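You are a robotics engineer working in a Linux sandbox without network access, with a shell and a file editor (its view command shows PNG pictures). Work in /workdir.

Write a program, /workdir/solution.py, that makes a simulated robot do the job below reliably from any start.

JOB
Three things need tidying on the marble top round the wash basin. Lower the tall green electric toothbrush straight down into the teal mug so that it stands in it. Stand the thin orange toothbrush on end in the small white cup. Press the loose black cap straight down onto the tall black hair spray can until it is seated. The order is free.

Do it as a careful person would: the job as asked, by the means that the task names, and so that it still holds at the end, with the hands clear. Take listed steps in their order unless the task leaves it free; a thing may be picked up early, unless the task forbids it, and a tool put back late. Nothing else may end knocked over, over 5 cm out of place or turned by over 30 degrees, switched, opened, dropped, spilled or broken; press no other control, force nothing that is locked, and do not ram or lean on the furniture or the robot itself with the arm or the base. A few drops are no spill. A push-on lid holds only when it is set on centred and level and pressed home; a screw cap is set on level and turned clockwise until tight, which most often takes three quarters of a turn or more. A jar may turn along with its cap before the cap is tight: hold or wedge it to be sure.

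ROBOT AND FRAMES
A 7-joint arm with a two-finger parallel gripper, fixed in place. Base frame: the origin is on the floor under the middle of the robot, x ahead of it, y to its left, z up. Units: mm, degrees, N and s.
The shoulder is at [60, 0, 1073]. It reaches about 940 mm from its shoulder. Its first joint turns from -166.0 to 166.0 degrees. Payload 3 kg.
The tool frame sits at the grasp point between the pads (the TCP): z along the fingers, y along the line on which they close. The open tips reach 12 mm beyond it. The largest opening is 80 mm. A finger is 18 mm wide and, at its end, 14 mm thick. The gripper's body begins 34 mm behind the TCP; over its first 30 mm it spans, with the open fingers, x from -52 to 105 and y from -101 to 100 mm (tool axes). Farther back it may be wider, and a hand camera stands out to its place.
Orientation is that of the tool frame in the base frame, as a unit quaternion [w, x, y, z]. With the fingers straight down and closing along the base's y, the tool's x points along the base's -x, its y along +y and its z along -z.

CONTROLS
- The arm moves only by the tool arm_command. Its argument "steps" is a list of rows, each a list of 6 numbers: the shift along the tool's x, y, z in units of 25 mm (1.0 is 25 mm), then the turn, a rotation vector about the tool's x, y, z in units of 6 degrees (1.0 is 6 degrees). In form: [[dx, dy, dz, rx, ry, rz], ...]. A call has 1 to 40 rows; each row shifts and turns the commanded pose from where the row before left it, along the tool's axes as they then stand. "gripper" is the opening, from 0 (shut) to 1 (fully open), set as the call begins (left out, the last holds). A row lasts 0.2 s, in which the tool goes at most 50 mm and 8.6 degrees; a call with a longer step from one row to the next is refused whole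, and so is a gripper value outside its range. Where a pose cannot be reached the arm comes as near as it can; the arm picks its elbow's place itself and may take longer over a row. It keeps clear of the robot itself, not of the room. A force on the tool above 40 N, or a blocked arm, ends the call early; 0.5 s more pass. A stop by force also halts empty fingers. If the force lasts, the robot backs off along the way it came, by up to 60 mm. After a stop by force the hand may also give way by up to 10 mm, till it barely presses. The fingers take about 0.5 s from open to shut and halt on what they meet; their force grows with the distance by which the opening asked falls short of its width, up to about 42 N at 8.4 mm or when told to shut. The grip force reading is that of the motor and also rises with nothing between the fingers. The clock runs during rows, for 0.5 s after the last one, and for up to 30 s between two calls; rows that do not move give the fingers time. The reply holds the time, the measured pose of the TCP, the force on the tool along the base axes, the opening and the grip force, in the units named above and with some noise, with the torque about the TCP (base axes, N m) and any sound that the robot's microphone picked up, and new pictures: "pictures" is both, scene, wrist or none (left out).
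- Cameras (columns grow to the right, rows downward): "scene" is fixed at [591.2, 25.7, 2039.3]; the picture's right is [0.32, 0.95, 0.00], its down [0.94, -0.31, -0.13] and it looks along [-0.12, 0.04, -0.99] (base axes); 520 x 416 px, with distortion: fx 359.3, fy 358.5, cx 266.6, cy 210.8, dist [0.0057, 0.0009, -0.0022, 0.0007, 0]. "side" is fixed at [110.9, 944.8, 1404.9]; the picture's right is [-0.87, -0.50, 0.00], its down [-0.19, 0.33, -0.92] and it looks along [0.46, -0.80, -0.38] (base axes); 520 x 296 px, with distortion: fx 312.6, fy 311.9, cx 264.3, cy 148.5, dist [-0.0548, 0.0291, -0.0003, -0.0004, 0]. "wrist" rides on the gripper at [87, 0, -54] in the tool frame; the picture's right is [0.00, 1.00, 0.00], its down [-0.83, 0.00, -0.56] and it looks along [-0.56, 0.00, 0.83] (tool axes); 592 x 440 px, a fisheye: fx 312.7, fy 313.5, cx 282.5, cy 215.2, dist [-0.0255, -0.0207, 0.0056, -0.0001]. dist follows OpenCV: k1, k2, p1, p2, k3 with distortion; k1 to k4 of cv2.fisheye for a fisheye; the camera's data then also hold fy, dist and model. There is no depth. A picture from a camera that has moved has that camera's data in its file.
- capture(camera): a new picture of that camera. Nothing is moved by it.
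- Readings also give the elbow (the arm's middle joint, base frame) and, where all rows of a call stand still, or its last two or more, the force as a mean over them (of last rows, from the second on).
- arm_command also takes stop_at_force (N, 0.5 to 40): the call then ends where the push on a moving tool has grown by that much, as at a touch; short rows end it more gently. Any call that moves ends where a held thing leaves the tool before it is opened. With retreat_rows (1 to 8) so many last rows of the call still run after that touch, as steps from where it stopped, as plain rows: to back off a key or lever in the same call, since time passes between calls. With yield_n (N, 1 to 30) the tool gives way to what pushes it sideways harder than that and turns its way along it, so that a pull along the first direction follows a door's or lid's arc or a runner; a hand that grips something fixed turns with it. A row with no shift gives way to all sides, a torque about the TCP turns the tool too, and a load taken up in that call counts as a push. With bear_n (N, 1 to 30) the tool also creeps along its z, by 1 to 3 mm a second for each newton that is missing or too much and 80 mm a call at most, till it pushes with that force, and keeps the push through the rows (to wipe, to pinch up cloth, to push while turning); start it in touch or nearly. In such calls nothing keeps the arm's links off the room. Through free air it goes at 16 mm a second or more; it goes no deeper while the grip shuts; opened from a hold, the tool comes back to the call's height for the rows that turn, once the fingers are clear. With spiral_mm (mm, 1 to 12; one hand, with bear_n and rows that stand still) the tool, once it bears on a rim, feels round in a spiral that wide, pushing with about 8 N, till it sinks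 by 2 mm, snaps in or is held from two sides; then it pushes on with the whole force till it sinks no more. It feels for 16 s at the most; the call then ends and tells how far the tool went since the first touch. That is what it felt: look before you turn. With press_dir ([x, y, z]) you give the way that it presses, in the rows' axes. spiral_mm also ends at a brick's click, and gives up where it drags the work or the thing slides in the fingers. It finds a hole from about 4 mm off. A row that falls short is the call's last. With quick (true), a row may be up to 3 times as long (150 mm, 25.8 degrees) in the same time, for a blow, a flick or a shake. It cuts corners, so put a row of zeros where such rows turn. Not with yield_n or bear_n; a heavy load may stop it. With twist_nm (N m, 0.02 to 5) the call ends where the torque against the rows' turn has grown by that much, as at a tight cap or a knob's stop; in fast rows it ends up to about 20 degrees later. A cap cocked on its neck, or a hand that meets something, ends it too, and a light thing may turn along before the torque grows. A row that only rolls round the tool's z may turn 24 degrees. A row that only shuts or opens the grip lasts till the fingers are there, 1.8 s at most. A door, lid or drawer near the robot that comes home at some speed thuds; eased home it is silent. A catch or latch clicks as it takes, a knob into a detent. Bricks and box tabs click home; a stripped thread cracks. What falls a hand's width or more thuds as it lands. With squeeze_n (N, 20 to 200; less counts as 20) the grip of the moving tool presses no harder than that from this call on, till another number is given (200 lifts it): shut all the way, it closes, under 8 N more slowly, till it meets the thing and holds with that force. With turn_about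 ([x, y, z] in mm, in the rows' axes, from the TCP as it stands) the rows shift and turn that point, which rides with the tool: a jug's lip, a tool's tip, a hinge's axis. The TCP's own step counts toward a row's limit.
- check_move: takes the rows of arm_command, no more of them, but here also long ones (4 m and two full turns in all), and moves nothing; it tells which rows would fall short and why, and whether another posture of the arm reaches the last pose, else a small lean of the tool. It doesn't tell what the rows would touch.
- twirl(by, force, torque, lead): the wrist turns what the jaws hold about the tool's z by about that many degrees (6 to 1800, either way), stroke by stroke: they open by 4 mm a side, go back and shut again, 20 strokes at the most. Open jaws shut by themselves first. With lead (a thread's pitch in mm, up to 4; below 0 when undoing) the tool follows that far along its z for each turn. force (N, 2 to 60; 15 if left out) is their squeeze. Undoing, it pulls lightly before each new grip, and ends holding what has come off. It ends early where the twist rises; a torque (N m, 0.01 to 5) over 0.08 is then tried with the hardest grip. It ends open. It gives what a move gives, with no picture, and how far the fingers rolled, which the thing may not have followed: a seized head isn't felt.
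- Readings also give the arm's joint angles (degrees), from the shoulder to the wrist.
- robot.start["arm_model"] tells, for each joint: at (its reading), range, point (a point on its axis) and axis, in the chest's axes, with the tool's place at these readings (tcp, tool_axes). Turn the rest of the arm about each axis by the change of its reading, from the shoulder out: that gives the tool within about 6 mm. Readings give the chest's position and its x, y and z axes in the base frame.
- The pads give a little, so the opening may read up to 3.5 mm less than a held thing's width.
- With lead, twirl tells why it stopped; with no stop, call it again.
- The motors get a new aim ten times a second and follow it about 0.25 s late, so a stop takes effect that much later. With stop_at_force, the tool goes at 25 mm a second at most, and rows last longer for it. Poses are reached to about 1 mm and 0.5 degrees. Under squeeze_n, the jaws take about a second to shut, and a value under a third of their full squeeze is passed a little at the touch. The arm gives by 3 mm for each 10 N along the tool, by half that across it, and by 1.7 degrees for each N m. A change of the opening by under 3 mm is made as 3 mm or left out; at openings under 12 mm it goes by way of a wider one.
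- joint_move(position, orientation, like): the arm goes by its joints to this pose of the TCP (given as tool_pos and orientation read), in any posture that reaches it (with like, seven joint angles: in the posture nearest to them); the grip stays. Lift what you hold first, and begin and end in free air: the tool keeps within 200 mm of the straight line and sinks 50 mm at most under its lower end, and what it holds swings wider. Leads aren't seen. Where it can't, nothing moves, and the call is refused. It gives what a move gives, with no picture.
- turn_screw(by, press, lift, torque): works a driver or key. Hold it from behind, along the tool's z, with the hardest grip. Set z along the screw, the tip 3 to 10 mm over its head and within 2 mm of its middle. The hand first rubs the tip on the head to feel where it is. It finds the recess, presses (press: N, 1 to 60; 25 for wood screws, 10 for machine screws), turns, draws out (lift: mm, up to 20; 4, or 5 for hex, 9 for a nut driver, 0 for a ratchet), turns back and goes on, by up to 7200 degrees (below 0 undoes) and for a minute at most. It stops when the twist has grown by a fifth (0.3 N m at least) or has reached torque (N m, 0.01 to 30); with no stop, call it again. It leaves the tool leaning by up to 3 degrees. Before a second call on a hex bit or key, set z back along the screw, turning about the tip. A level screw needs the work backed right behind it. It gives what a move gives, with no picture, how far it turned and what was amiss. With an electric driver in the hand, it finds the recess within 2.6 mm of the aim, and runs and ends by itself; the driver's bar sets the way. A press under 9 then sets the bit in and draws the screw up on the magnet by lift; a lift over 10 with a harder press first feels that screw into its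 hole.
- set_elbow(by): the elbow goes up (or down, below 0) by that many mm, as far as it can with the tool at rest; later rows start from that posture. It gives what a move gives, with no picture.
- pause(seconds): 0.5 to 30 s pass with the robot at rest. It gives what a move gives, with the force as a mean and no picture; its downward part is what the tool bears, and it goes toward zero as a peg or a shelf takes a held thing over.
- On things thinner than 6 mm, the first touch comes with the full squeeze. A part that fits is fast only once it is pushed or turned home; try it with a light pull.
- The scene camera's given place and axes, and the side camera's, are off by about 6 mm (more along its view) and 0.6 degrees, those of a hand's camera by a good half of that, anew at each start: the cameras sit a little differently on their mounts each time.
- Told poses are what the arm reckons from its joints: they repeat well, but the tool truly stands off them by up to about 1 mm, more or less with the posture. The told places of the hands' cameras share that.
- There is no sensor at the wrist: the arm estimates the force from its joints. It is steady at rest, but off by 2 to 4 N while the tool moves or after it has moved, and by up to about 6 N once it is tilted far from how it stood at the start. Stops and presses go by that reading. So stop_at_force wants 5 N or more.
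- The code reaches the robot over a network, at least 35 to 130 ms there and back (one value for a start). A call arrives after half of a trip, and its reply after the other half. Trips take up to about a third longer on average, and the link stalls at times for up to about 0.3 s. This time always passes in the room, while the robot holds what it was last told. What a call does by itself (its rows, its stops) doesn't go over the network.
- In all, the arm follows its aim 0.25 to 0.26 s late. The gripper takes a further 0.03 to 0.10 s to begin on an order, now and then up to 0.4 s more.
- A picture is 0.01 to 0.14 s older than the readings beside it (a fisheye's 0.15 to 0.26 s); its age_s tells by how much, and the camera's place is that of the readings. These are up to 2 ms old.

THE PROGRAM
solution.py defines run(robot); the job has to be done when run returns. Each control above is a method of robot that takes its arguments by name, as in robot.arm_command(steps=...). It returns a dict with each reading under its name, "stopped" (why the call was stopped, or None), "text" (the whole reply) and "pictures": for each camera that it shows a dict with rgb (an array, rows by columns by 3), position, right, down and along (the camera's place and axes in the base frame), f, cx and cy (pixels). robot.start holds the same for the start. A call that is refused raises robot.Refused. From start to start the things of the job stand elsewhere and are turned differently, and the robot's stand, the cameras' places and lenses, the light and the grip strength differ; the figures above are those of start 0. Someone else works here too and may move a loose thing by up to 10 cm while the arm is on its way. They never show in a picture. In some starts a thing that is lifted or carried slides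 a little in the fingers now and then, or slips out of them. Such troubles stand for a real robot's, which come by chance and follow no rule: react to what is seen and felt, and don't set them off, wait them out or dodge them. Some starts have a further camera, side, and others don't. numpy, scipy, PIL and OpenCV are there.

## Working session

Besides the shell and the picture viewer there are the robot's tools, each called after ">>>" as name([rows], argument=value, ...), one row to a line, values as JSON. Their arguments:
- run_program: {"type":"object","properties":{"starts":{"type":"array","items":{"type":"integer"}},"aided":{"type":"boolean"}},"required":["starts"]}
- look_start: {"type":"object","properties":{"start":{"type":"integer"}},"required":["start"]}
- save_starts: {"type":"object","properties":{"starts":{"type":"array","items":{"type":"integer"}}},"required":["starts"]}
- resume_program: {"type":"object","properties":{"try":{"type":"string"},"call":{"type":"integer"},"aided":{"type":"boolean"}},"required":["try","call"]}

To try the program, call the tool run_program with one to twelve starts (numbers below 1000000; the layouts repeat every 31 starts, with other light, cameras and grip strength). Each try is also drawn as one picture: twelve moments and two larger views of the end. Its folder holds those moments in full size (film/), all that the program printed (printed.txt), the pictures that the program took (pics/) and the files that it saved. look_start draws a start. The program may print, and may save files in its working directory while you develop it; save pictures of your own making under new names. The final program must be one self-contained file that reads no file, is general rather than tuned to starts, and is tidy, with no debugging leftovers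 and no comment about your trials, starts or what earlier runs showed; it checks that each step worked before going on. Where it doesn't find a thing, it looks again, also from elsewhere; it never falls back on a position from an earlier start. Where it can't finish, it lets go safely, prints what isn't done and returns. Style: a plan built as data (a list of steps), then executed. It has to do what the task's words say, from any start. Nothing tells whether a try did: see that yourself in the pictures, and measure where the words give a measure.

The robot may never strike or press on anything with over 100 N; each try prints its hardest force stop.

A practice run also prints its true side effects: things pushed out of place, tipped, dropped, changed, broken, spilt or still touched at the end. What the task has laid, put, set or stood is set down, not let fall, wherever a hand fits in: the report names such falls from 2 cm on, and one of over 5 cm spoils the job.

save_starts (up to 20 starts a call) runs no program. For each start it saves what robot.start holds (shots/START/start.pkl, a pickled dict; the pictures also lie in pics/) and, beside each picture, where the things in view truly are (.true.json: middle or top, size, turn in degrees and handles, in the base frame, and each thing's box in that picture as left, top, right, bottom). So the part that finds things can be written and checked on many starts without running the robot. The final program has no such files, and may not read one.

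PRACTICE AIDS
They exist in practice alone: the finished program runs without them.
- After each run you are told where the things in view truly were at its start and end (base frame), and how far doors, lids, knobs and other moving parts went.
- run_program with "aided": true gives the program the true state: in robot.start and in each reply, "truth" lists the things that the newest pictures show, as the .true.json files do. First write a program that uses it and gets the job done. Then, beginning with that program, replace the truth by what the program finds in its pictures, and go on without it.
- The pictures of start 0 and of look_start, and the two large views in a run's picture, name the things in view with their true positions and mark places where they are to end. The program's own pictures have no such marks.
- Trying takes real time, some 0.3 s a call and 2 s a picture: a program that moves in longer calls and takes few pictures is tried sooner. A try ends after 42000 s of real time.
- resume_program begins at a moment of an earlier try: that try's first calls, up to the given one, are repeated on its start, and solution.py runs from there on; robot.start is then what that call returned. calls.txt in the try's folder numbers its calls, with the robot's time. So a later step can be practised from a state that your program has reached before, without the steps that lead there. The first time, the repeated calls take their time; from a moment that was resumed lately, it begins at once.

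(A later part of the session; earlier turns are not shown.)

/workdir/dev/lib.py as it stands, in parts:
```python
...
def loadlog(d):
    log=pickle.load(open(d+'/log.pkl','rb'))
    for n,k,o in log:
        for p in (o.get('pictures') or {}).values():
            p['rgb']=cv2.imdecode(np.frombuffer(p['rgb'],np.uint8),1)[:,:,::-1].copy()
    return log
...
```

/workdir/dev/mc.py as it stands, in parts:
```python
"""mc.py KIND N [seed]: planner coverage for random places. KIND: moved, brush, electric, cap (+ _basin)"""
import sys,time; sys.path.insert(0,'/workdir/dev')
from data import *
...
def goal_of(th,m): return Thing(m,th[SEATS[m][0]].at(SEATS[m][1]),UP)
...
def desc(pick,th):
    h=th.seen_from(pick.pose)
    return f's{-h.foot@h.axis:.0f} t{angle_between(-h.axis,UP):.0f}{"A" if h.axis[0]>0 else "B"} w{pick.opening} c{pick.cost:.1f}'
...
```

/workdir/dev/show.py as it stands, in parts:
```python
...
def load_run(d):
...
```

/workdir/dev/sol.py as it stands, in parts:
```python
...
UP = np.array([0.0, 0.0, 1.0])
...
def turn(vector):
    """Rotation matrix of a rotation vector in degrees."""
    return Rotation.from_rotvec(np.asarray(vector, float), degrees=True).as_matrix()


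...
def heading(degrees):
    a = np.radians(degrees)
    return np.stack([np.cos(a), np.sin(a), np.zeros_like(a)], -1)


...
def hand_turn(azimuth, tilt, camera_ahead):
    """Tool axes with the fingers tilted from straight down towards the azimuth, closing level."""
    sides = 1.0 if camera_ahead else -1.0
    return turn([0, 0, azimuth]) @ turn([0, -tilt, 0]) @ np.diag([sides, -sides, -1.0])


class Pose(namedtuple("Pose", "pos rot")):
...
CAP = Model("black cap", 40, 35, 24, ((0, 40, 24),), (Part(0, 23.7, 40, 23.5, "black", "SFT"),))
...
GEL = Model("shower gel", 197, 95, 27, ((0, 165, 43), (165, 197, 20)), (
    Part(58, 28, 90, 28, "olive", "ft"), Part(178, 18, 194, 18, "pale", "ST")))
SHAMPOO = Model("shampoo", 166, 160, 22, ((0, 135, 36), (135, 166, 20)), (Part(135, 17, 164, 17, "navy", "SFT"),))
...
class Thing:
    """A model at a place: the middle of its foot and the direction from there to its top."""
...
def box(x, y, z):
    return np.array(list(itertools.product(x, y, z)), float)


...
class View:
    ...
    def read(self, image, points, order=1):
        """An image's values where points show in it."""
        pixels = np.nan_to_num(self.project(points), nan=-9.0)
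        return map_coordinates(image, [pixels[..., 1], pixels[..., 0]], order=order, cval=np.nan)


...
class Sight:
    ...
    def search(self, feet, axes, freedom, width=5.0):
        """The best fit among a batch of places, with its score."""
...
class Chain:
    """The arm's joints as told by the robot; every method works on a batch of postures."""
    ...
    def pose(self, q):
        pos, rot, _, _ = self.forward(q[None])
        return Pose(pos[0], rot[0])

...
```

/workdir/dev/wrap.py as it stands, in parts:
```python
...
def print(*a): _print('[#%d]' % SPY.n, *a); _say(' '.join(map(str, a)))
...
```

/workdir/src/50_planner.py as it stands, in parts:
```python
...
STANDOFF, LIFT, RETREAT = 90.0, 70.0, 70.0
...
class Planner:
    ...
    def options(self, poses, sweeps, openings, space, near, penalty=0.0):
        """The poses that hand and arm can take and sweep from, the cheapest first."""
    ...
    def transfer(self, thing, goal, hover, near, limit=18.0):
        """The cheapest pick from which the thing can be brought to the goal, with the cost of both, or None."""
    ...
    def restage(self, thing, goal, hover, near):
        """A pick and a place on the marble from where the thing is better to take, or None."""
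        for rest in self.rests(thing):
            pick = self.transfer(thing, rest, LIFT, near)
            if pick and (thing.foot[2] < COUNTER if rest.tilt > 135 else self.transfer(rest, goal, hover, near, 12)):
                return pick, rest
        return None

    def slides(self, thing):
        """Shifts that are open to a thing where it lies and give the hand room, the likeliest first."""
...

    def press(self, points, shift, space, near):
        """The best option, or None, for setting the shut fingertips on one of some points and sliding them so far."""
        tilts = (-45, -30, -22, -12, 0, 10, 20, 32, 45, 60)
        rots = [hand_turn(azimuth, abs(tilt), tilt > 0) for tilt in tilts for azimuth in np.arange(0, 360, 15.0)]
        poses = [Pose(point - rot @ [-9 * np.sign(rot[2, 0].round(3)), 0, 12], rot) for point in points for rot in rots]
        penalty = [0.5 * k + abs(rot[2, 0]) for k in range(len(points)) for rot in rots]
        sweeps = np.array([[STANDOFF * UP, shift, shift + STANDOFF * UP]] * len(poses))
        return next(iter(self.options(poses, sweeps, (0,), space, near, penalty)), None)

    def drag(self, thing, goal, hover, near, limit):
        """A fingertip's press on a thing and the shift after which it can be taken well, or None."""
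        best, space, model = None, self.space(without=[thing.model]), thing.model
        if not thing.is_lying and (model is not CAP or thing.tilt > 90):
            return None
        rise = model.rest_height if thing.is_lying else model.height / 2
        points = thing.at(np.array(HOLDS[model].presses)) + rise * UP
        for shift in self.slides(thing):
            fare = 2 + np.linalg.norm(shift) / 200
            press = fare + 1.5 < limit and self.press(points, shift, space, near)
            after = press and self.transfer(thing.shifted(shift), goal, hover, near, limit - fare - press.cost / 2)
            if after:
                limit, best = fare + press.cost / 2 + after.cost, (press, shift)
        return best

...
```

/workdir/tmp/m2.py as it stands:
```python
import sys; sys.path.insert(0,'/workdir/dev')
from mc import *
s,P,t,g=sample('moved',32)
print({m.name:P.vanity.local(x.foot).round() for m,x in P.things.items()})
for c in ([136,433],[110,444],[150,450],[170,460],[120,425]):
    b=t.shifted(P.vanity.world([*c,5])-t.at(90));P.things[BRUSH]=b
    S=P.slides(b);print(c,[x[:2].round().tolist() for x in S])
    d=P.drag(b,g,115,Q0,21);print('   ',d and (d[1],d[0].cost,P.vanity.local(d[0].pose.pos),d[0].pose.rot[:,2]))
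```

```bash
cd /workdir; export OMP_NUM_THREADS=1 OPENBLAS_NUM_THREADS=1; for s in 24 25 26 29 0; do echo == $s; grep -E "search|transfer|restage|drag|follow F|otherwise" runs/020_start$s/trace.txt | awk -F'[# ]' '$2>36' | cut -c1-150 | head -7; done; python3 dev/show.py 020_start24 46-54 020_start25 44-47 020_start26 57 020_start29 45-48 020_start0 44-46
```

```text
== 24
#49  search all score 0.82 cap c=[ 544.1 -137.8  904. ] tilt=90 b=-165 ERR=[-1.9 -1.8  1. ] truetilt=88
#49 transfer black cap cost 3.7 w78
press the cap onto the spray can: the black cap lies otherwise than it seemed
#54 transfer black cap cost 9.6 w78
== 25
#49  search all score 0.81 cap c=[ 689.  -286.9  904. ] tilt=90 b=53 ERR=[-1.  -0.9  1. ] truetilt=87
#49 transfer black cap None
#49 drag None
#49 restage None
#58  search all score 0.81 cap c=[ 688.8 -287.2  904. ] tilt=90 b=51 ERR=[-1.2 -1.2  1. ] truetilt=87
#58 transfer black cap None
#58 drag None
== 26
#51  search all score 0.84 cap c=[ 582.4 -173.5  904. ] tilt=90 b=28 ERR=[-1.6 -0.5  1. ] truetilt=90
#51 transfer black cap cost 13.5 w78
#56 follow False toothbrush c=[576.4 393.2 885. ] tilt=90 b=180 ERR=[-3.6 -0.8 -4. ] truetilt=0 [0. 1.]
#70  search all score 0.95 toothbrush c=[576.6 393.  885. ] tilt=90 b=180 ERR=[-3.4 -1.  -4. ] truetilt=0
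#70 transfer black cap cost 13.2 w78
#76 follow False toothbrush c=[576.6 393.  885. ] tilt=90 b=180 ERR=[-3.4 -1.  -4. ] truetilt=0 [0. 1.]
#90  search all score 0.95 toothbrush c=[576.2 393.5 885. ] tilt=90 b=180 ERR=[-3.8 -0.5 -4. ] truetilt=0
== 29
#50  search all score 0.96 cap c=[ 675.3 -232.6  900. ] tilt=0 b=0 ERR=[-1.7 -2.6  0. ] truetilt=0
#50 transfer black cap None
#50 drag None
#50 restage None
#59  search all score 0.95 cap c=[ 675.3 -232.3  900. ] tilt=0 b=0 ERR=[-1.7 -2.3  0. ] truetilt=0
#59 transfer black cap None
#59 drag None
== 0
#48  search all score 0.85 cap c=[ 680.5 -281.2  904. ] tilt=90 b=-175 ERR=[ 0.5 -1.2  1. ] truetilt=89
#48 transfer black cap None
#48 drag None
#48 restage None
#57  search all score 0.86 cap c=[ 680.1 -281.1  904. ] tilt=90 b=-173 ERR=[ 0.1 -1.1  1. ] truetilt=89
#57 transfer black cap None
#57 drag None
020_start24 [49, 53]
020_start25 [45]
020_start26 []
020_start29 [46]
020_start0 [44]
```

View /workdir/tmp/a.png

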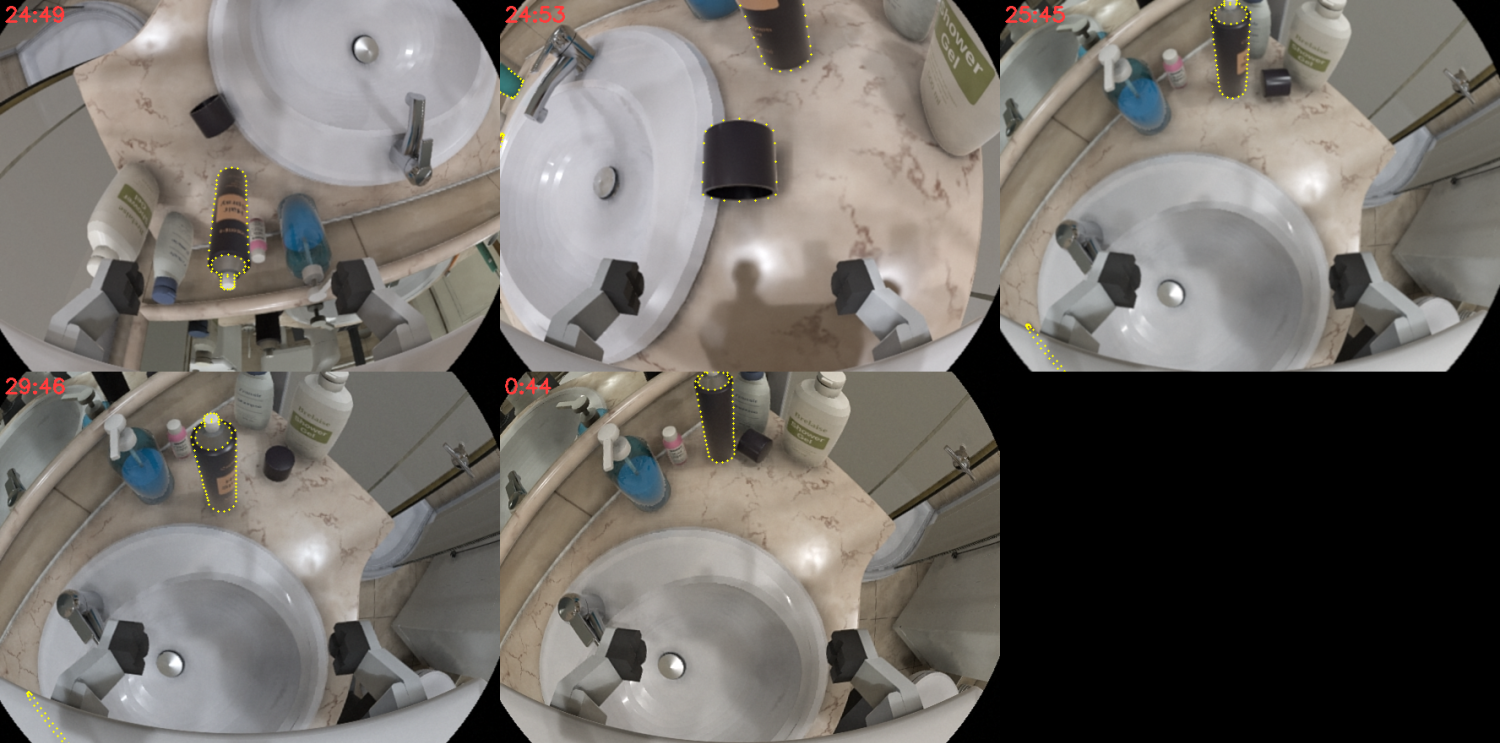

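```bash
cd /workdir; export OMP_NUM_THREADS=1 OPENBLAS_NUM_THREADS=1
python3 - <<'E'
import sys; sys.path.insert(0,'/workdir/dev')
from data import *
log=loadlog('/workdir/runs/020_start0');T={}
for n,k,o in log:
    for t in o.get('truth') or []: T[t['name']]=t
for k,t in T.items():
    if any(w in k for w in('gel','shampoo','soap','rose')): print(t)
E
python3 - <<'E'
import sys,re; sys.path.insert(0,'/workdir/dev')
s=open('/workdir/src/50_planner.py').read()
a=s.index('    def press(');b=s.index('    def drag(')
s=s[:a]+'''    def press(self, points, shift, space, near):
        """The best option, or None, for setting the shut fingertips on one of some points and sliding them so far."""
        ways = box((0, 12, 24, 36, 50), np.arange(0, 360, 20), np.arange(0, 360, 30))
        ways = ways[(ways[:, 0] > 0) | (ways[:, 2] == 0)]
        rots = [hand_turn(azimuth, tilt, False) @ turn(spin * UP) for tilt, azimuth, spin in ways]
        slopes = np.array([rot[2] for rot in rots]).round(3)
        corners, penalty = -np.sign(slopes) * [9, 14, 12], np.abs(slopes) @ [1, 4, 0]
        sweeps = np.array([[STANDOFF * UP, shift, shift + STANDOFF * UP]] * len(rots))
        for point in points:
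            poses = [Pose(point - rot @ corner, rot) for rot, corner in zip(rots, corners)]
            for option in self.options(poses, sweeps, (0,), space, near, penalty):
                return option
        return None

'''+s[b:]
open('/workdir/src/50_planner.py','w').write(s)
E
./build.sh dev
cat > tmp/m4.py <<'E'
import sys,time; sys.path.insert(0,'/workdir/dev')
from show import *
from mc import desc,goal_of,Q0
for small in (0,1):
  for d,n in (('020_start25',58),('020_start29',59),('020_start0',57)):
    log,V,van=load_run(d);ch=Chain(log[0][2]);th={}
    for k in V: th.update(V[k].things)
    if CAP not in V[max(V)].things:
        l=[x for x in open(f'/workdir/runs/{d}/trace.txt') if 'search all' in x and ' cap ' in x][-1];import re
        c=np.array(re.search(r'c=\[([^\]]*)\]',l).group(1).split(),float);tl,b=map(float,re.search(r'tilt=(\S+) b=(\S+)',l).groups());a=UP if tl==0 else heading(b);th[CAP]=Thing(CAP,c-20*a,a)
    if small:
        for m,r in ((GEL,27),(SHAMPOO,24)): th[m]=replace(th[m],model=m._replace(bulk=((0,m.bulk[0][1],r),m.bulk[1])))
    P=Planner(ch,van,th);t=th[CAP];g=goal_of(th,CAP);t0=time.time()
    o=P.transfer(t,g,50,Q0);dr=P.drag(t,g,50,Q0,21);rs=P.restage(t,g,50,Q0)
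    print(small,d,o and desc(o,t),'slides',len(P.slides(t)),dr and (dr[1],dr[0].cost,dr[0].pose.rot[2]),rs and desc(rs[0],t),round(time.time()-t0))
E
python3 tmp/m4.py; python3 tmp/m2.py | cut -c1-170
```

```text
{'name': 'shower gel flip cap', 'centre': [624.0, -343.0, 1068.0], 'handles': [[620.0, -325.0, 1070.0]], 'moves': 'turns', 'axis': [0.98, 0.21, 0.0], 'pivot': [628.0, -361.0, 1062.0], 'now': -0.0, 'shut_open': [0.0, 130.0]}
{'name': 'soap dispenser pump', 'centre': [739.0, -100.0, 1057.0], 'handles': [[748.0, -105.0, 1063.0]], 'moves': 'slides', 'axis': [0.0, 0.0, -1.0], 'now': -0.0, 'shut_open': [0.0, 14.0]}
{'name': 'shampoo flip cap', 'centre': [728.0, -315.0, 1038.0], 'handles': [[721.0, -297.0, 1040.0]], 'moves': 'turns', 'axis': [0.94, 0.34, 0.0], 'pivot': [734.0, -332.0, 1032.0], 'now': -0.0, 'shut_open': [0.0, 130.0]}
{'name': 'shower gel bottle', 'centre': [624.0, -343.0, 970.0], 'size': [86.0, 53.0, 181.0], 'yaw': -168.0, 'tilt': 0, 'foot_top_z': [880.0, 1061.0]}
{'name': 'soap dispenser', 'centre': [748.0, -105.0, 956.0], 'size': [68.0, 68.0, 153.0], 'yaw': -120.0, 'tilt': 0, 'foot_top_z': [880.0, 1033.0]}
{'name': 'mini rose water bottle cap', 'centre': [765.0, -181.0, 957.0], 'size': [22.0, 22.0, 15.0], 'yaw': -110.0, 'tilt': 0, 'foot_top_z': [949.0, 964.0]}
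{'name': 'shampoo bottle', 'centre': [728.0, -315.0, 955.0], 'size': [68.0, 42.0, 151.0], 'yaw': -160.0, 'tilt': 0, 'foot_top_z': [880.0, 1031.0]}
{'name': 'mini rose water bottle', 'centre': [765.0, -181.0, 920.0], 'size': [30.0, 29.0, 80.0], 'yaw': -110.0, 'tilt': 0, 'foot_top_z': [880.0, 960.0]}
0 020_start25 None slides 0 None None 2
0 020_start29 None slides 12 (array([-91.,   0.,   0.]), np.float64(6.576302916143517), array([-0.38,  0.66, -0.64])) None 18
0 020_start0 None slides 0 None None 2
1 020_start25 None slides 0 None None 2
1 020_start29 None slides 12 (array([-65.,   0.,   0.]), np.float64(4.07144562076183), array([-0.29,  0.51, -0.81])) None 22
1 020_start0 None slides 3 None None 3
{'electric toothbrush': array([174., 378.,   4.]), 'orange toothbrush': array([225., 442.,   5.]), 'teal mug': array([174., 378.,   0.]), 'white cup': array([ 74., 383., 
[136, 433] [[-130.0, 0.0], [-169.0, -13.0], [-91.0, 13.0], [-156.0, 26.0]]
    (array([-130.,    0.,    0.]), np.float64(4.621737230781603), array([ 61.35, 432.26,  28.4 ]), array([ 0.59,  0.  , -0.81]))
[110, 444] [[-91.0, 0.0], [-117.0, -26.0], [-143.0, 0.0], [-52.0, -13.0]]
    (array([-91.,   0.,   0.]), np.float64(6.027960769864687), array([100.82, 439.5 ,  29.48]), array([ 0.55, -0.2 , -0.81]))
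[150, 450] [[-143.0, -13.0], [-182.0, -26.0], [-104.0, -13.0], [-169.0, 13.0]]
    (array([-143.,  -13.,    0.]), np.float64(4.058504841019931), array([ 70.76, 449.26,  29.05]), array([ 0.77,  0.  , -0.64]))
[170, 460] [[-156.0, -26.0], [-195.0, -39.0], [-130.0, 0.0], [-182.0, 0.0]]
    (array([-156.,  -26.,    0.]), np.float64(5.7974041340992), array([ 96.83, 450.84,  29.48]), array([ 0.59,  0.  , -0.81]))
[120, 425] [[-104.0, 13.0], [-130.0, -13.0], [-143.0, 26.0], [-65.0, 13.0]]
    (array([-104.,   13.,    0.]), np.float64(3.984468794533359), array([ 42.45, 425.48,  28.4 ]), array([ 0.55,  0.2 , -0.81]))
```

```bash
cd /workdir && wc -l src/*.py && ls dev tmp | head -120
```

```text
  214 src/10_base.py
  108 src/20_camera.py
  114 src/25_room.py
  155 src/30_vision.py
  172 src/35_tracker.py
   56 src/40_chain.py
   91 src/45_space.py
  286 src/50_planner.py
   62 src/60_arm.py
  419 src/70_skills.py
 1677 total
dev:
cal.py
calls.py
carry.py
data.py
drop.tpl
edit.py
explore_head.py
kin.py
lib.py
m1.py
m2.py
mc.py
mkdrop.sh
show.py
sol.py
t_drag.py
t_probe.py
t_survey.py
top.py
tr.py
wrap.py
x1.py
x2.py
x3.py

tmp:
C.pkl
a.jpg
a.png
b.png
c1.py
c10.py
c11.py
c2.py
c3.py
c4.py
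c5.py
c6.py
c7.py
c8.py
c9.py
capruns.pkl
col.py
crop.py
d1.py
drop.py
e1.py
e2.py
e3.py
edges.pkl
eyes.pkl
h0.py
k1.py
k2.py
l1.py
layouts.pkl
m1.py
m2.py
m3.py
m4.py
m_scene0.jpg
m_scene1.jpg
m_scene2.jpg
m_side.jpg
m_wrist0.jpg
m_wrist1.jpg
m_wrist2.jpg
o1
o2
p1.py
p2.py
r1.py
s1.py
s2.py
sheet.png
sheet.py
src_013
src_017
t1.py
t2.py
t3.py
t4.py
t5.py
t6.py
t7.py
top.png
```

```bash
cd /workdir && cat src/70_skills.py
```

```text
# ---------------------------------------------------------------- doing the work

# A job: the thing to move, the grip's force, how high above its seat it hovers, and how it is finished there.
Job = namedtuple("Job", "words item squeeze hover finish")

# Where the hand camera looks from, in the vanity's frame: the TCP, and the fingers' azimuth, tilt and camera side.
LEFT_LOOKOUTS = (((20, 250, 300), 20, 0, False), ((-20, 190, 290), 50, 45, True))
RIGHT_LOOKOUTS = (((0, -170, 290), -45, 45, True), ((20, -250, 300), -15, 0, False))
OTHER_LOOKOUTS = (((-120, 0, 300), 0, 10, False), ((-130, 340, 300), 0, 30, True), ((90, 130, 300), 90, 40, True),
                  ((90, -110, 300), -90, 40, True), ((-130, -330, 300), 0, 30, True))
# Stands for whatever may be on the counter, as long as that has not been looked at.
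UNKNOWN = Model("unknown", 225, 0, 0, ((0, 225, 560),), ())
# The cap snaps on only within a few mm of the can's middle; it is tried so much farther ahead each time.
CAP_SHIFTS = (-3, 6, -3)
ATTEMPTS, REPEATS = 12, 3


class Tidier:
    def __init__(self, robot):
        self.arm, self.tracker, self.planner, self.view = Arm(robot), None, None, None
        self.hold, self.rest, self.shifted = None, None, False
        self.off_centre, self.cap_shifts = False, itertools.cycle(CAP_SHIFTS)

    # ---- getting about and looking

    def travel(self, pose, near=None):
        """Through free air to a pose, in the posture nearest to the given one or else in the best."""
        if near is None:
            q, cost = self.planner.reach([pose], np.zeros((1, 0, 3)), self.planner.space(), self.arm.q)
            good = np.isfinite(cost)
        else:
            q, good = self.arm.chain.solve(pose.pos[None], pose.rot[None], near[None], 20, 0)
        if not good[0]:
            raise Trouble("a pose is out of reach")
        self.arm.swing(self.planner.route(self.arm.q, q[0], hand_balls(self.arm.opening), self.hold and self.hold.thing))

    def rise(self):
        """Straight up until the hand is above the tallest things, as far as the arm can."""
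        pose = self.arm.pose
        lowest = (carried(hand_balls(80), pose.pos[None], pose.rot[None])[0] @ [0, 0, 1, -1]).min()
        height = COUNTER + UNKNOWN.height + 15 - lowest
        if height > 0:
            q, _ = self.arm.chain.solve(pose.pos[None] + height * UP, pose.rot[None], self.arm.q[None], 20, 0)
            self.travel(self.arm.chain.pose(q[0]), q[0])

    def picture(self):
        """A new view, in which what the fingers hold is checked."""
        self.view = self.arm.look()
        if self.hold:
            self.check_grip()
            self.shifted = self.shifted or self.hold.has_shifted(self.view, self.arm.opening)
            self.view.load = self.hold.thing.carried_by(self.view.tool)
        return self.view

    def look(self, *closely):
        """Looks whether everything is still in its place, and measures the named things anew."""
        view, tracker = self.picture(), self.tracker
        for model in NEEDED:
            covered = model in tracker.delivered or model is CAN and CAP in tracker.delivered
            if tracker.knows(model) and not covered and not tracker.follow(model, view, model in closely):
                tracker.doubted |= {model} | {item for item in tracker.delivered if SEATS[item][0] is model}
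                raise Trouble(f"the {model.name} is no longer where it was")

    def look_from(self, lookouts):
        vanity, views = self.tracker.vanity, []
        for place, azimuth, tilt, camera_ahead in lookouts:
            try:
                self.travel(Pose(vanity.world(place), hand_turn(vanity.yaw + azimuth, tilt, camera_ahead)))
                views.append(self.picture())
            except Trouble as trouble:
                print(f"skipping a view: {trouble}")
        return views

    def look_for(self, models, lookouts, views=()):
        """Looks from one place after another until two views or more show each of the things."""
        tracker = self.tracker
        for lookout in lookouts:
            if not all(map(tracker.knows, models)):
                views = [*views, *self.look_from([lookout])]
                for model in models if len(views) > 1 else ():
                    if not tracker.knows(model) and not tracker.find(model, views) and len(views) > 2:
                        tracker.find(model, views[-2:])

    def look_again(self, models, near):
        """Rises clear of whatever may have come to stand below and finds the things anew, beginning near a place."""
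        self.rise()
        tracker = self.tracker
        for model in models:
            tracker.things.pop(model, None)
        if not self.hold:
            self.arm.grip(80)
            self.planner.things = {UNKNOWN: Thing(UNKNOWN, tracker.vanity.origin, UP)}
        this, other = (LEFT_LOOKOUTS, RIGHT_LOOKOUTS)[::1 if tracker.vanity.local(near)[1] > 0 else -1]
        try:
            self.look_for(models, this + OTHER_LOOKOUTS + other)
        finally:
            self.planner.things = tracker.things

    def find_the_vanity(self):
        chain = self.arm.chain
        self.arm.grip(80)
        for azimuth, radius in ((0, 270), (-40, 270), (40, 270), (0, 350), (-85, 270), (85, 270)):
            pose = Pose(chain.shoulder + radius * heading(azimuth) + 280 * UP, hand_turn(azimuth, 0, False))
            q, _ = chain.solve(pose.pos[None], pose.rot[None], np.array([[azimuth, -30, 0, 110, 0, 90, 0.0]]), 40, 25)
            self.arm.swing(q)
            view = self.arm.look()
            vanity = find_vanity(view)
            if vanity:
                return vanity, view
        raise Trouble("the wash basin is nowhere to be seen")

    def survey(self):
        """Finds the vanity, calibrates the camera on its marble and finds the things on it."""
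        vanity, overview = self.find_the_vanity()
        self.tracker = Tracker(vanity)
        self.planner = Planner(self.arm.chain, vanity, {UNKNOWN: Thing(UNKNOWN, vanity.origin, UP)})
        views = [overview] + self.look_from(RIGHT_LOOKOUTS[::-1] + LEFT_LOOKOUTS[::-1])
        self.arm.eye.white = basin_white(views, vanity)
        calibrate(self.arm.eye, views, vanity)
        self.tracker.vanity = self.planner.vanity = refine_vanity(views, vanity)[0]
        for model in 2 * (NEEDED + BYSTANDERS):
            self.tracker.find(model, views)
        self.look_for(NEEDED, OTHER_LOOKOUTS, views)
        self.planner.things = self.tracker.things

    @contextmanager
    def close_in(self):
        """Work near the things: after any trouble the hand goes back to where it began."""
        way_out = self.arm.aim
        try:
            yield
        except Trouble:
            self.arm.glide(way_out, step=10)
            raise

    def feel(self, target, step=5.0):
        """A move that is to touch nothing."""
        if not self.arm.glide(target, step, stop_at_force=8) and self.arm.pose.gap(target)[0] > 3.5:
            raise Trouble("something is in the hand's way")

    # ---- taking a thing up

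    def pose_at(self, pose, thing):
        """A pose that was planned for a thing, kept up with the latest measure of that thing's place."""
        now = self.tracker.things[thing.model]
        if now.offset(thing) > 25:
            raise Trouble(f"the {thing.model.name} lies otherwise than it seemed")
        rot = turn_between(thing.axis, now.axis)
        return Pose(now.foot + rot @ (pose.pos - thing.foot), rot @ pose.rot)

    def touch(self, thing, press):
        """Sets the shut fingertips down on a thing."""
        self.arm.grip(0, squeeze_n=200)
        self.travel(press.pose.shifted(STANDOFF * UP), press.q)
        with self.close_in():
            for height in (35, 13):
                self.look(thing.model)
                self.feel(self.pose_at(press.pose, thing).shifted(height * UP))
            self.look(thing.model)
            if self.arm.glide(self.pose_at(press.pose, thing).shifted(-7 * UP), 1.5, stop_at_force=6):
                self.tracker.doubted.add(thing.model)
                raise Trouble(f"the fingers did not meet the {thing.model.name}")

    def drag(self, thing, press, shift):
        """Slides a lying thing over the marble under the light press of the shut fingers."""
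        self.touch(thing, press)
        pressed = self.arm.pose.shifted(-1.5 * UP)
        self.arm.glide(pressed, pressing=True)
        self.arm.glide(pressed.shifted(shift), step=6, pressing=True, stop_at_force=12)
        self.arm.glide(self.arm.aim.shifted(STANDOFF * UP))
        self.look_again([thing.model], thing.foot + shift)

    def take(self, job, thing, pick):
        """Closes in on the thing with a look at each stage, grips it and lifts it."""
        self.arm.grip(pick.opening)
        self.travel(pick.pose.backed(STANDOFF), pick.q)
        with self.close_in():
            for distance in (35, 0):
                self.look(thing.model)
                self.feel(self.pose_at(pick.pose, thing).backed(distance))
            self.look(thing.model)
            self.arm.grip(0, squeeze_n=job.squeeze)
            narrowest, widest = HOLDS[thing.model].widths
            if not narrowest < self.arm.opening < widest:
                self.arm.grip(pick.opening)
                self.tracker.doubted.add(thing.model)
                raise Trouble(f"the fingers missed the {thing.model.name}")
        self.tracker.delivered.discard(thing.model)
        self.hold = Hold(self.tracker.things.pop(thing.model), self.picture(), self.arm.opening)
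        self.rest, self.shifted = pick._replace(pose=self.arm.aim, q=self.arm.q), False
        self.arm.glide(self.arm.aim.shifted(LIFT * UP), step=8)
        self.picture()
        self.check_hold()

    def move(self, job, thing, pick, rest):
        """Takes a thing up and sets it down elsewhere on the marble."""
        self.take(job, thing, pick)
        self.rest = next(iter(self.planner.places(self.hold.thing, rest, LIFT, self.arm.q)), self.rest)
        self.put_down()

    def fetch(self, job):
        """Takes the job's thing up; one that is badly placed for that is first slid aside or set down elsewhere."""
        for changes_left in (3, 2, 1, 0):
            self.require(job)
            thing = self.tracker.things[job.item]
            task = thing, self.tracker.goal(job.item), job.hover, self.arm.q
            pick, slide, detour = self.planner.transfer(*task), None, None
            if changes_left and job.item is CAP and self.tracker.evidence[CAP][1] is LOOSE:
                # Only on the level is the cap's place known well enough for it to meet the can.
                detour = self.planner.restage(*task)
            if changes_left and not detour and (not pick or job.item is BRUSH and pick.cost > 3.5):
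                slide = self.planner.drag(*task, pick.cost + changes_left - 2 if pick else 21)
            if changes_left and not (detour or slide or pick):
                detour = self.planner.restage(*task)
            if detour:
                self.move(job, thing, *detour)
            elif slide:
                self.drag(thing, *slide)
            elif pick:
                return self.take(job, thing, pick)
            else:
                break
        self.tracker.doubted.add(job.item)
        raise Trouble(f"there is no room to grasp the {job.item.name}")

    def check_grip(self):
        if self.arm.opening < 3:
            name, self.hold = self.hold.model.name, None
            raise Trouble(f"the {name} slipped out of the fingers")

    def check_hold(self):
        if self.shifted:
            raise Trouble(f"the {self.hold.model.name} has shifted in the fingers")

    # ---- putting it in its place

    def vantage(self, job, hover, q):
        """The nearest pose to the hover from which the fingers and their load leave the target in plain view."""
        target = self.tracker.things[SEATS[job.item][0]]
        sight, best = Sight([self.view], target.model, []), (hover, 0.0)
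        for pose in self.planner.vantages(hover, q, self.hold.thing):
            shown = sight.judge(target.seen_from(pose).carried_by(self.view.tool))[1]
            if shown > best[1] + 0.05:
                best = pose, shown
            if shown > 0.75:
                break
        return best[0]

    def steer(self, job, height, step=5.0):
        """Looks at the target and the hold, then brings the held thing upright and centred so high above its seat."""
        self.look(SEATS[job.item][0])
        self.check_hold()
        self.feel(setting(self.hold.thing, self.tracker.goal(job.item), self.arm.aim.rot).shifted(height * UP), step)

    def deliver(self, job):
        places = self.planner.places(self.hold.thing, self.tracker.goal(job.item), job.hover, self.arm.q)
        if not places:
            self.put_down()
            raise Trouble(f"the {job.item.name} cannot be set in its place the way it is held")
        place = places[0]
        self.travel(self.vantage(job, place.pose.shifted(job.hover * UP), place.q), place.q)
        with self.close_in():
            self.steer(job, job.hover, step=10)
        with self.close_in():
            job.finish(self, job)
        self.tracker.delivered.add(job.item)
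        self.let_go(place.opening)

    def lower_in(self, job):
        """Straight down into the vessel until its floor is felt."""
        depth = SEATS[job.item][0].height - VESSEL_FLOOR
        self.steer(job, depth + 10)
        self.steer(job, depth - 30)
        floor = self.arm.aim.shifted((30 - depth) * UP)
        if job.item is BRUSH:
            # Should it tip, it tips towards its bristles, which face the hand: there the rim is to be near.
            floor = floor.shifted(-8 * unit(floor.rot[:, 2] * [1, 1, 0]))
        if self.arm.glide(floor.shifted(8 * UP), 5, stop_at_force=6):
            self.arm.glide(floor.shifted(-10 * UP), 1.5, stop_at_force=6)

    def press_on(self, job):
        """Straight down onto the can, and on until the cap snaps home."""
        self.steer(job, 34)
        self.steer(job, 12)
        if self.off_centre:
            ahead = unit((self.arm.pose.pos - self.view.pos) * [1, 1, 0])
            self.feel(self.arm.aim.shifted(next(self.cap_shifts) * ahead))
        seat, self.off_centre, self.arm.snapped = self.arm.aim.shifted(-12 * UP), False, False
        self.arm.glide(seat.shifted(-8 * UP), 1.2, stop_at_force=6)
        if self.arm.pose.pos[2] > seat.pos[2] + 8 and not self.arm.snapped:
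            self.shifted = True
            raise Trouble("the cap met the can too early")
        self.push()

    def push(self):
        """Harder and harder down until a snap is heard, the force is ample or the fingers slide; then eases off."""
        top = self.arm.pose.pos[2]
        for _ in range(12):
            if self.arm.snapped or self.arm.force[2] > 30 or self.arm.pose.pos[2] < top - 4:
                break
            self.arm.glide(self.arm.aim.shifted(-2 * UP), 1.0, pressing=True)
        self.arm.glide(self.arm.aim.shifted((self.arm.pose.pos[2] - self.arm.aim.pos[2]) * UP))

    def press_home(self):
        """Pushes a cap that sits loose on the can home with the fingertips."""
        cap = self.tracker.things[CAP]
        press = self.planner.press([cap.at(CAP.height)], 0 * UP, self.planner.space(without=[CAP, CAN]), self.arm.q)
        if not press:
            raise Trouble("there is no room to press on the cap")
        self.touch(cap, press)
        self.push()
        self.arm.glide(self.arm.aim.shifted(STANDOFF * UP))
        self.off_centre = not self.arm.snapped

    def let_go(self, opening):
        thing, self.hold = self.hold.thing.carried_by(self.arm.pose), None
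        self.arm.grip(opening)
        self.tracker.things[thing.model] = thing
        self.tracker.doubted.add(thing.model)
        self.arm.glide(self.arm.aim.backed(RETREAT), step=8)

    def put_down(self):
        """Sets the held thing down by touch: where it was taken from, unless another place has been chosen."""
        model, rest, sag = self.hold.model, self.rest, 0.0
        if self.shifted and model is ELECTRIC:
            sag = HOLDS[model].sag
            self.arm.glide(self.arm.aim.shifted(sag * UP), step=8)
        self.travel(rest.pose.shifted((LIFT + sag) * UP), rest.q)
        self.arm.glide(rest.pose.shifted((20 + sag) * UP), 5, stop_at_force=6)
        if not self.arm.stopped:
            self.arm.glide(rest.pose.shifted(-10 * UP), 2.5, stop_at_force=6)
        slide = self.arm.pose.pos[2] - rest.pose.pos[2]
        if model is ELECTRIC and slide > 45:
            # Its bristles may rest on a finger: the loosened fingers go down the neck before they part.
            self.arm.grip(14)
            self.arm.glide(self.arm.aim.shifted((35 - slide) * UP), 2.5, stop_at_force=6)
        self.let_go(rest.opening)

    # ---- whole jobs

    def require(self, job):
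        """Finds the things that are in doubt, and those of the job if they are not known."""
        tracker, target = self.tracker, SEATS[job.item][0]
        wanted = [target] if self.hold else [target, job.item]
        missing = [model for model in NEEDED if model in tracker.doubted or model in wanted and not tracker.knows(model)]
        if missing:
            near = next((tracker.things[m].foot for m in missing + wanted if m in tracker.things), self.arm.pose.pos)
            self.look_again(missing, near)
        for model in wanted:
            if not tracker.knows(model):
                raise Lost(f"the {model.name} is nowhere to be seen")

    def is_done(self, job):
        return bool(self.tracker) and self.tracker.is_seated(job.item) and (job.item is not CAP or self.arm.snapped)

    def attempt(self, job):
        if self.hold:
            self.picture()
            if self.shifted:
                self.put_down()
        self.require(job)
        if not self.tracker.is_seated(job.item) or job.item is CAP and self.off_centre:
            if not self.hold:
                self.fetch(job)
            self.deliver(job)
            if job.item is not CAP:
                self.tracker.doubted.add(SEATS[job.item][0])
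        elif not self.is_done(job):
            self.press_home()
            self.tracker.doubted.add(CAP)
        self.require(job)

    def perform(self, job):
        troubles = []
        for _ in range(ATTEMPTS):
            if self.is_done(job):
                break
            try:
                self.attempt(job)
            except (Trouble, self.arm.robot.Refused) as trouble:
                print(f"{job.words}: {trouble}")
                troubles.append(str(trouble))
                if isinstance(trouble, Lost) or troubles[-REPEATS:] == REPEATS * troubles[-1:]:
                    break
        if self.hold:
            self.put_down()

    def review(self):
        """Looks once more at the toothbrushes, which were left alone while the hand worked elsewhere."""
        models = [model for model in (MUG, ELECTRIC, CUP, BRUSH) if model in self.tracker.things]
        if models:
            self.look_again(models, self.tracker.things[models[0]].foot)


JOBS = (
    Job("stand the electric toothbrush in the mug", ELECTRIC, 200, 165, Tidier.lower_in),
    Job("stand the orange toothbrush in the cup", BRUSH, 200, 115, Tidier.lower_in),
    Job("press the cap onto the spray can", CAP, 20, 50, Tidier.press_on),
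)
PLAN = [
    (Tidier.survey,),
    *((Tidier.perform, job) for job in JOBS),
    (Tidier.review,),
    *((Tidier.perform, job) for job in JOBS),
    (Tidier.rise,),
]


def run(robot):
    tidier = Tidier(robot)
    for step, *arguments in PLAN:
        try:
            step(tidier, *arguments)
        except (Trouble, robot.Refused) as trouble:
            print(f"{step.__name__}: {trouble}")
            if step is Tidier.survey or tidier.hold:
                break
    for job in JOBS:
        print(("done: " if tidier.is_done(job) else "NOT done: ") + job.words)
```

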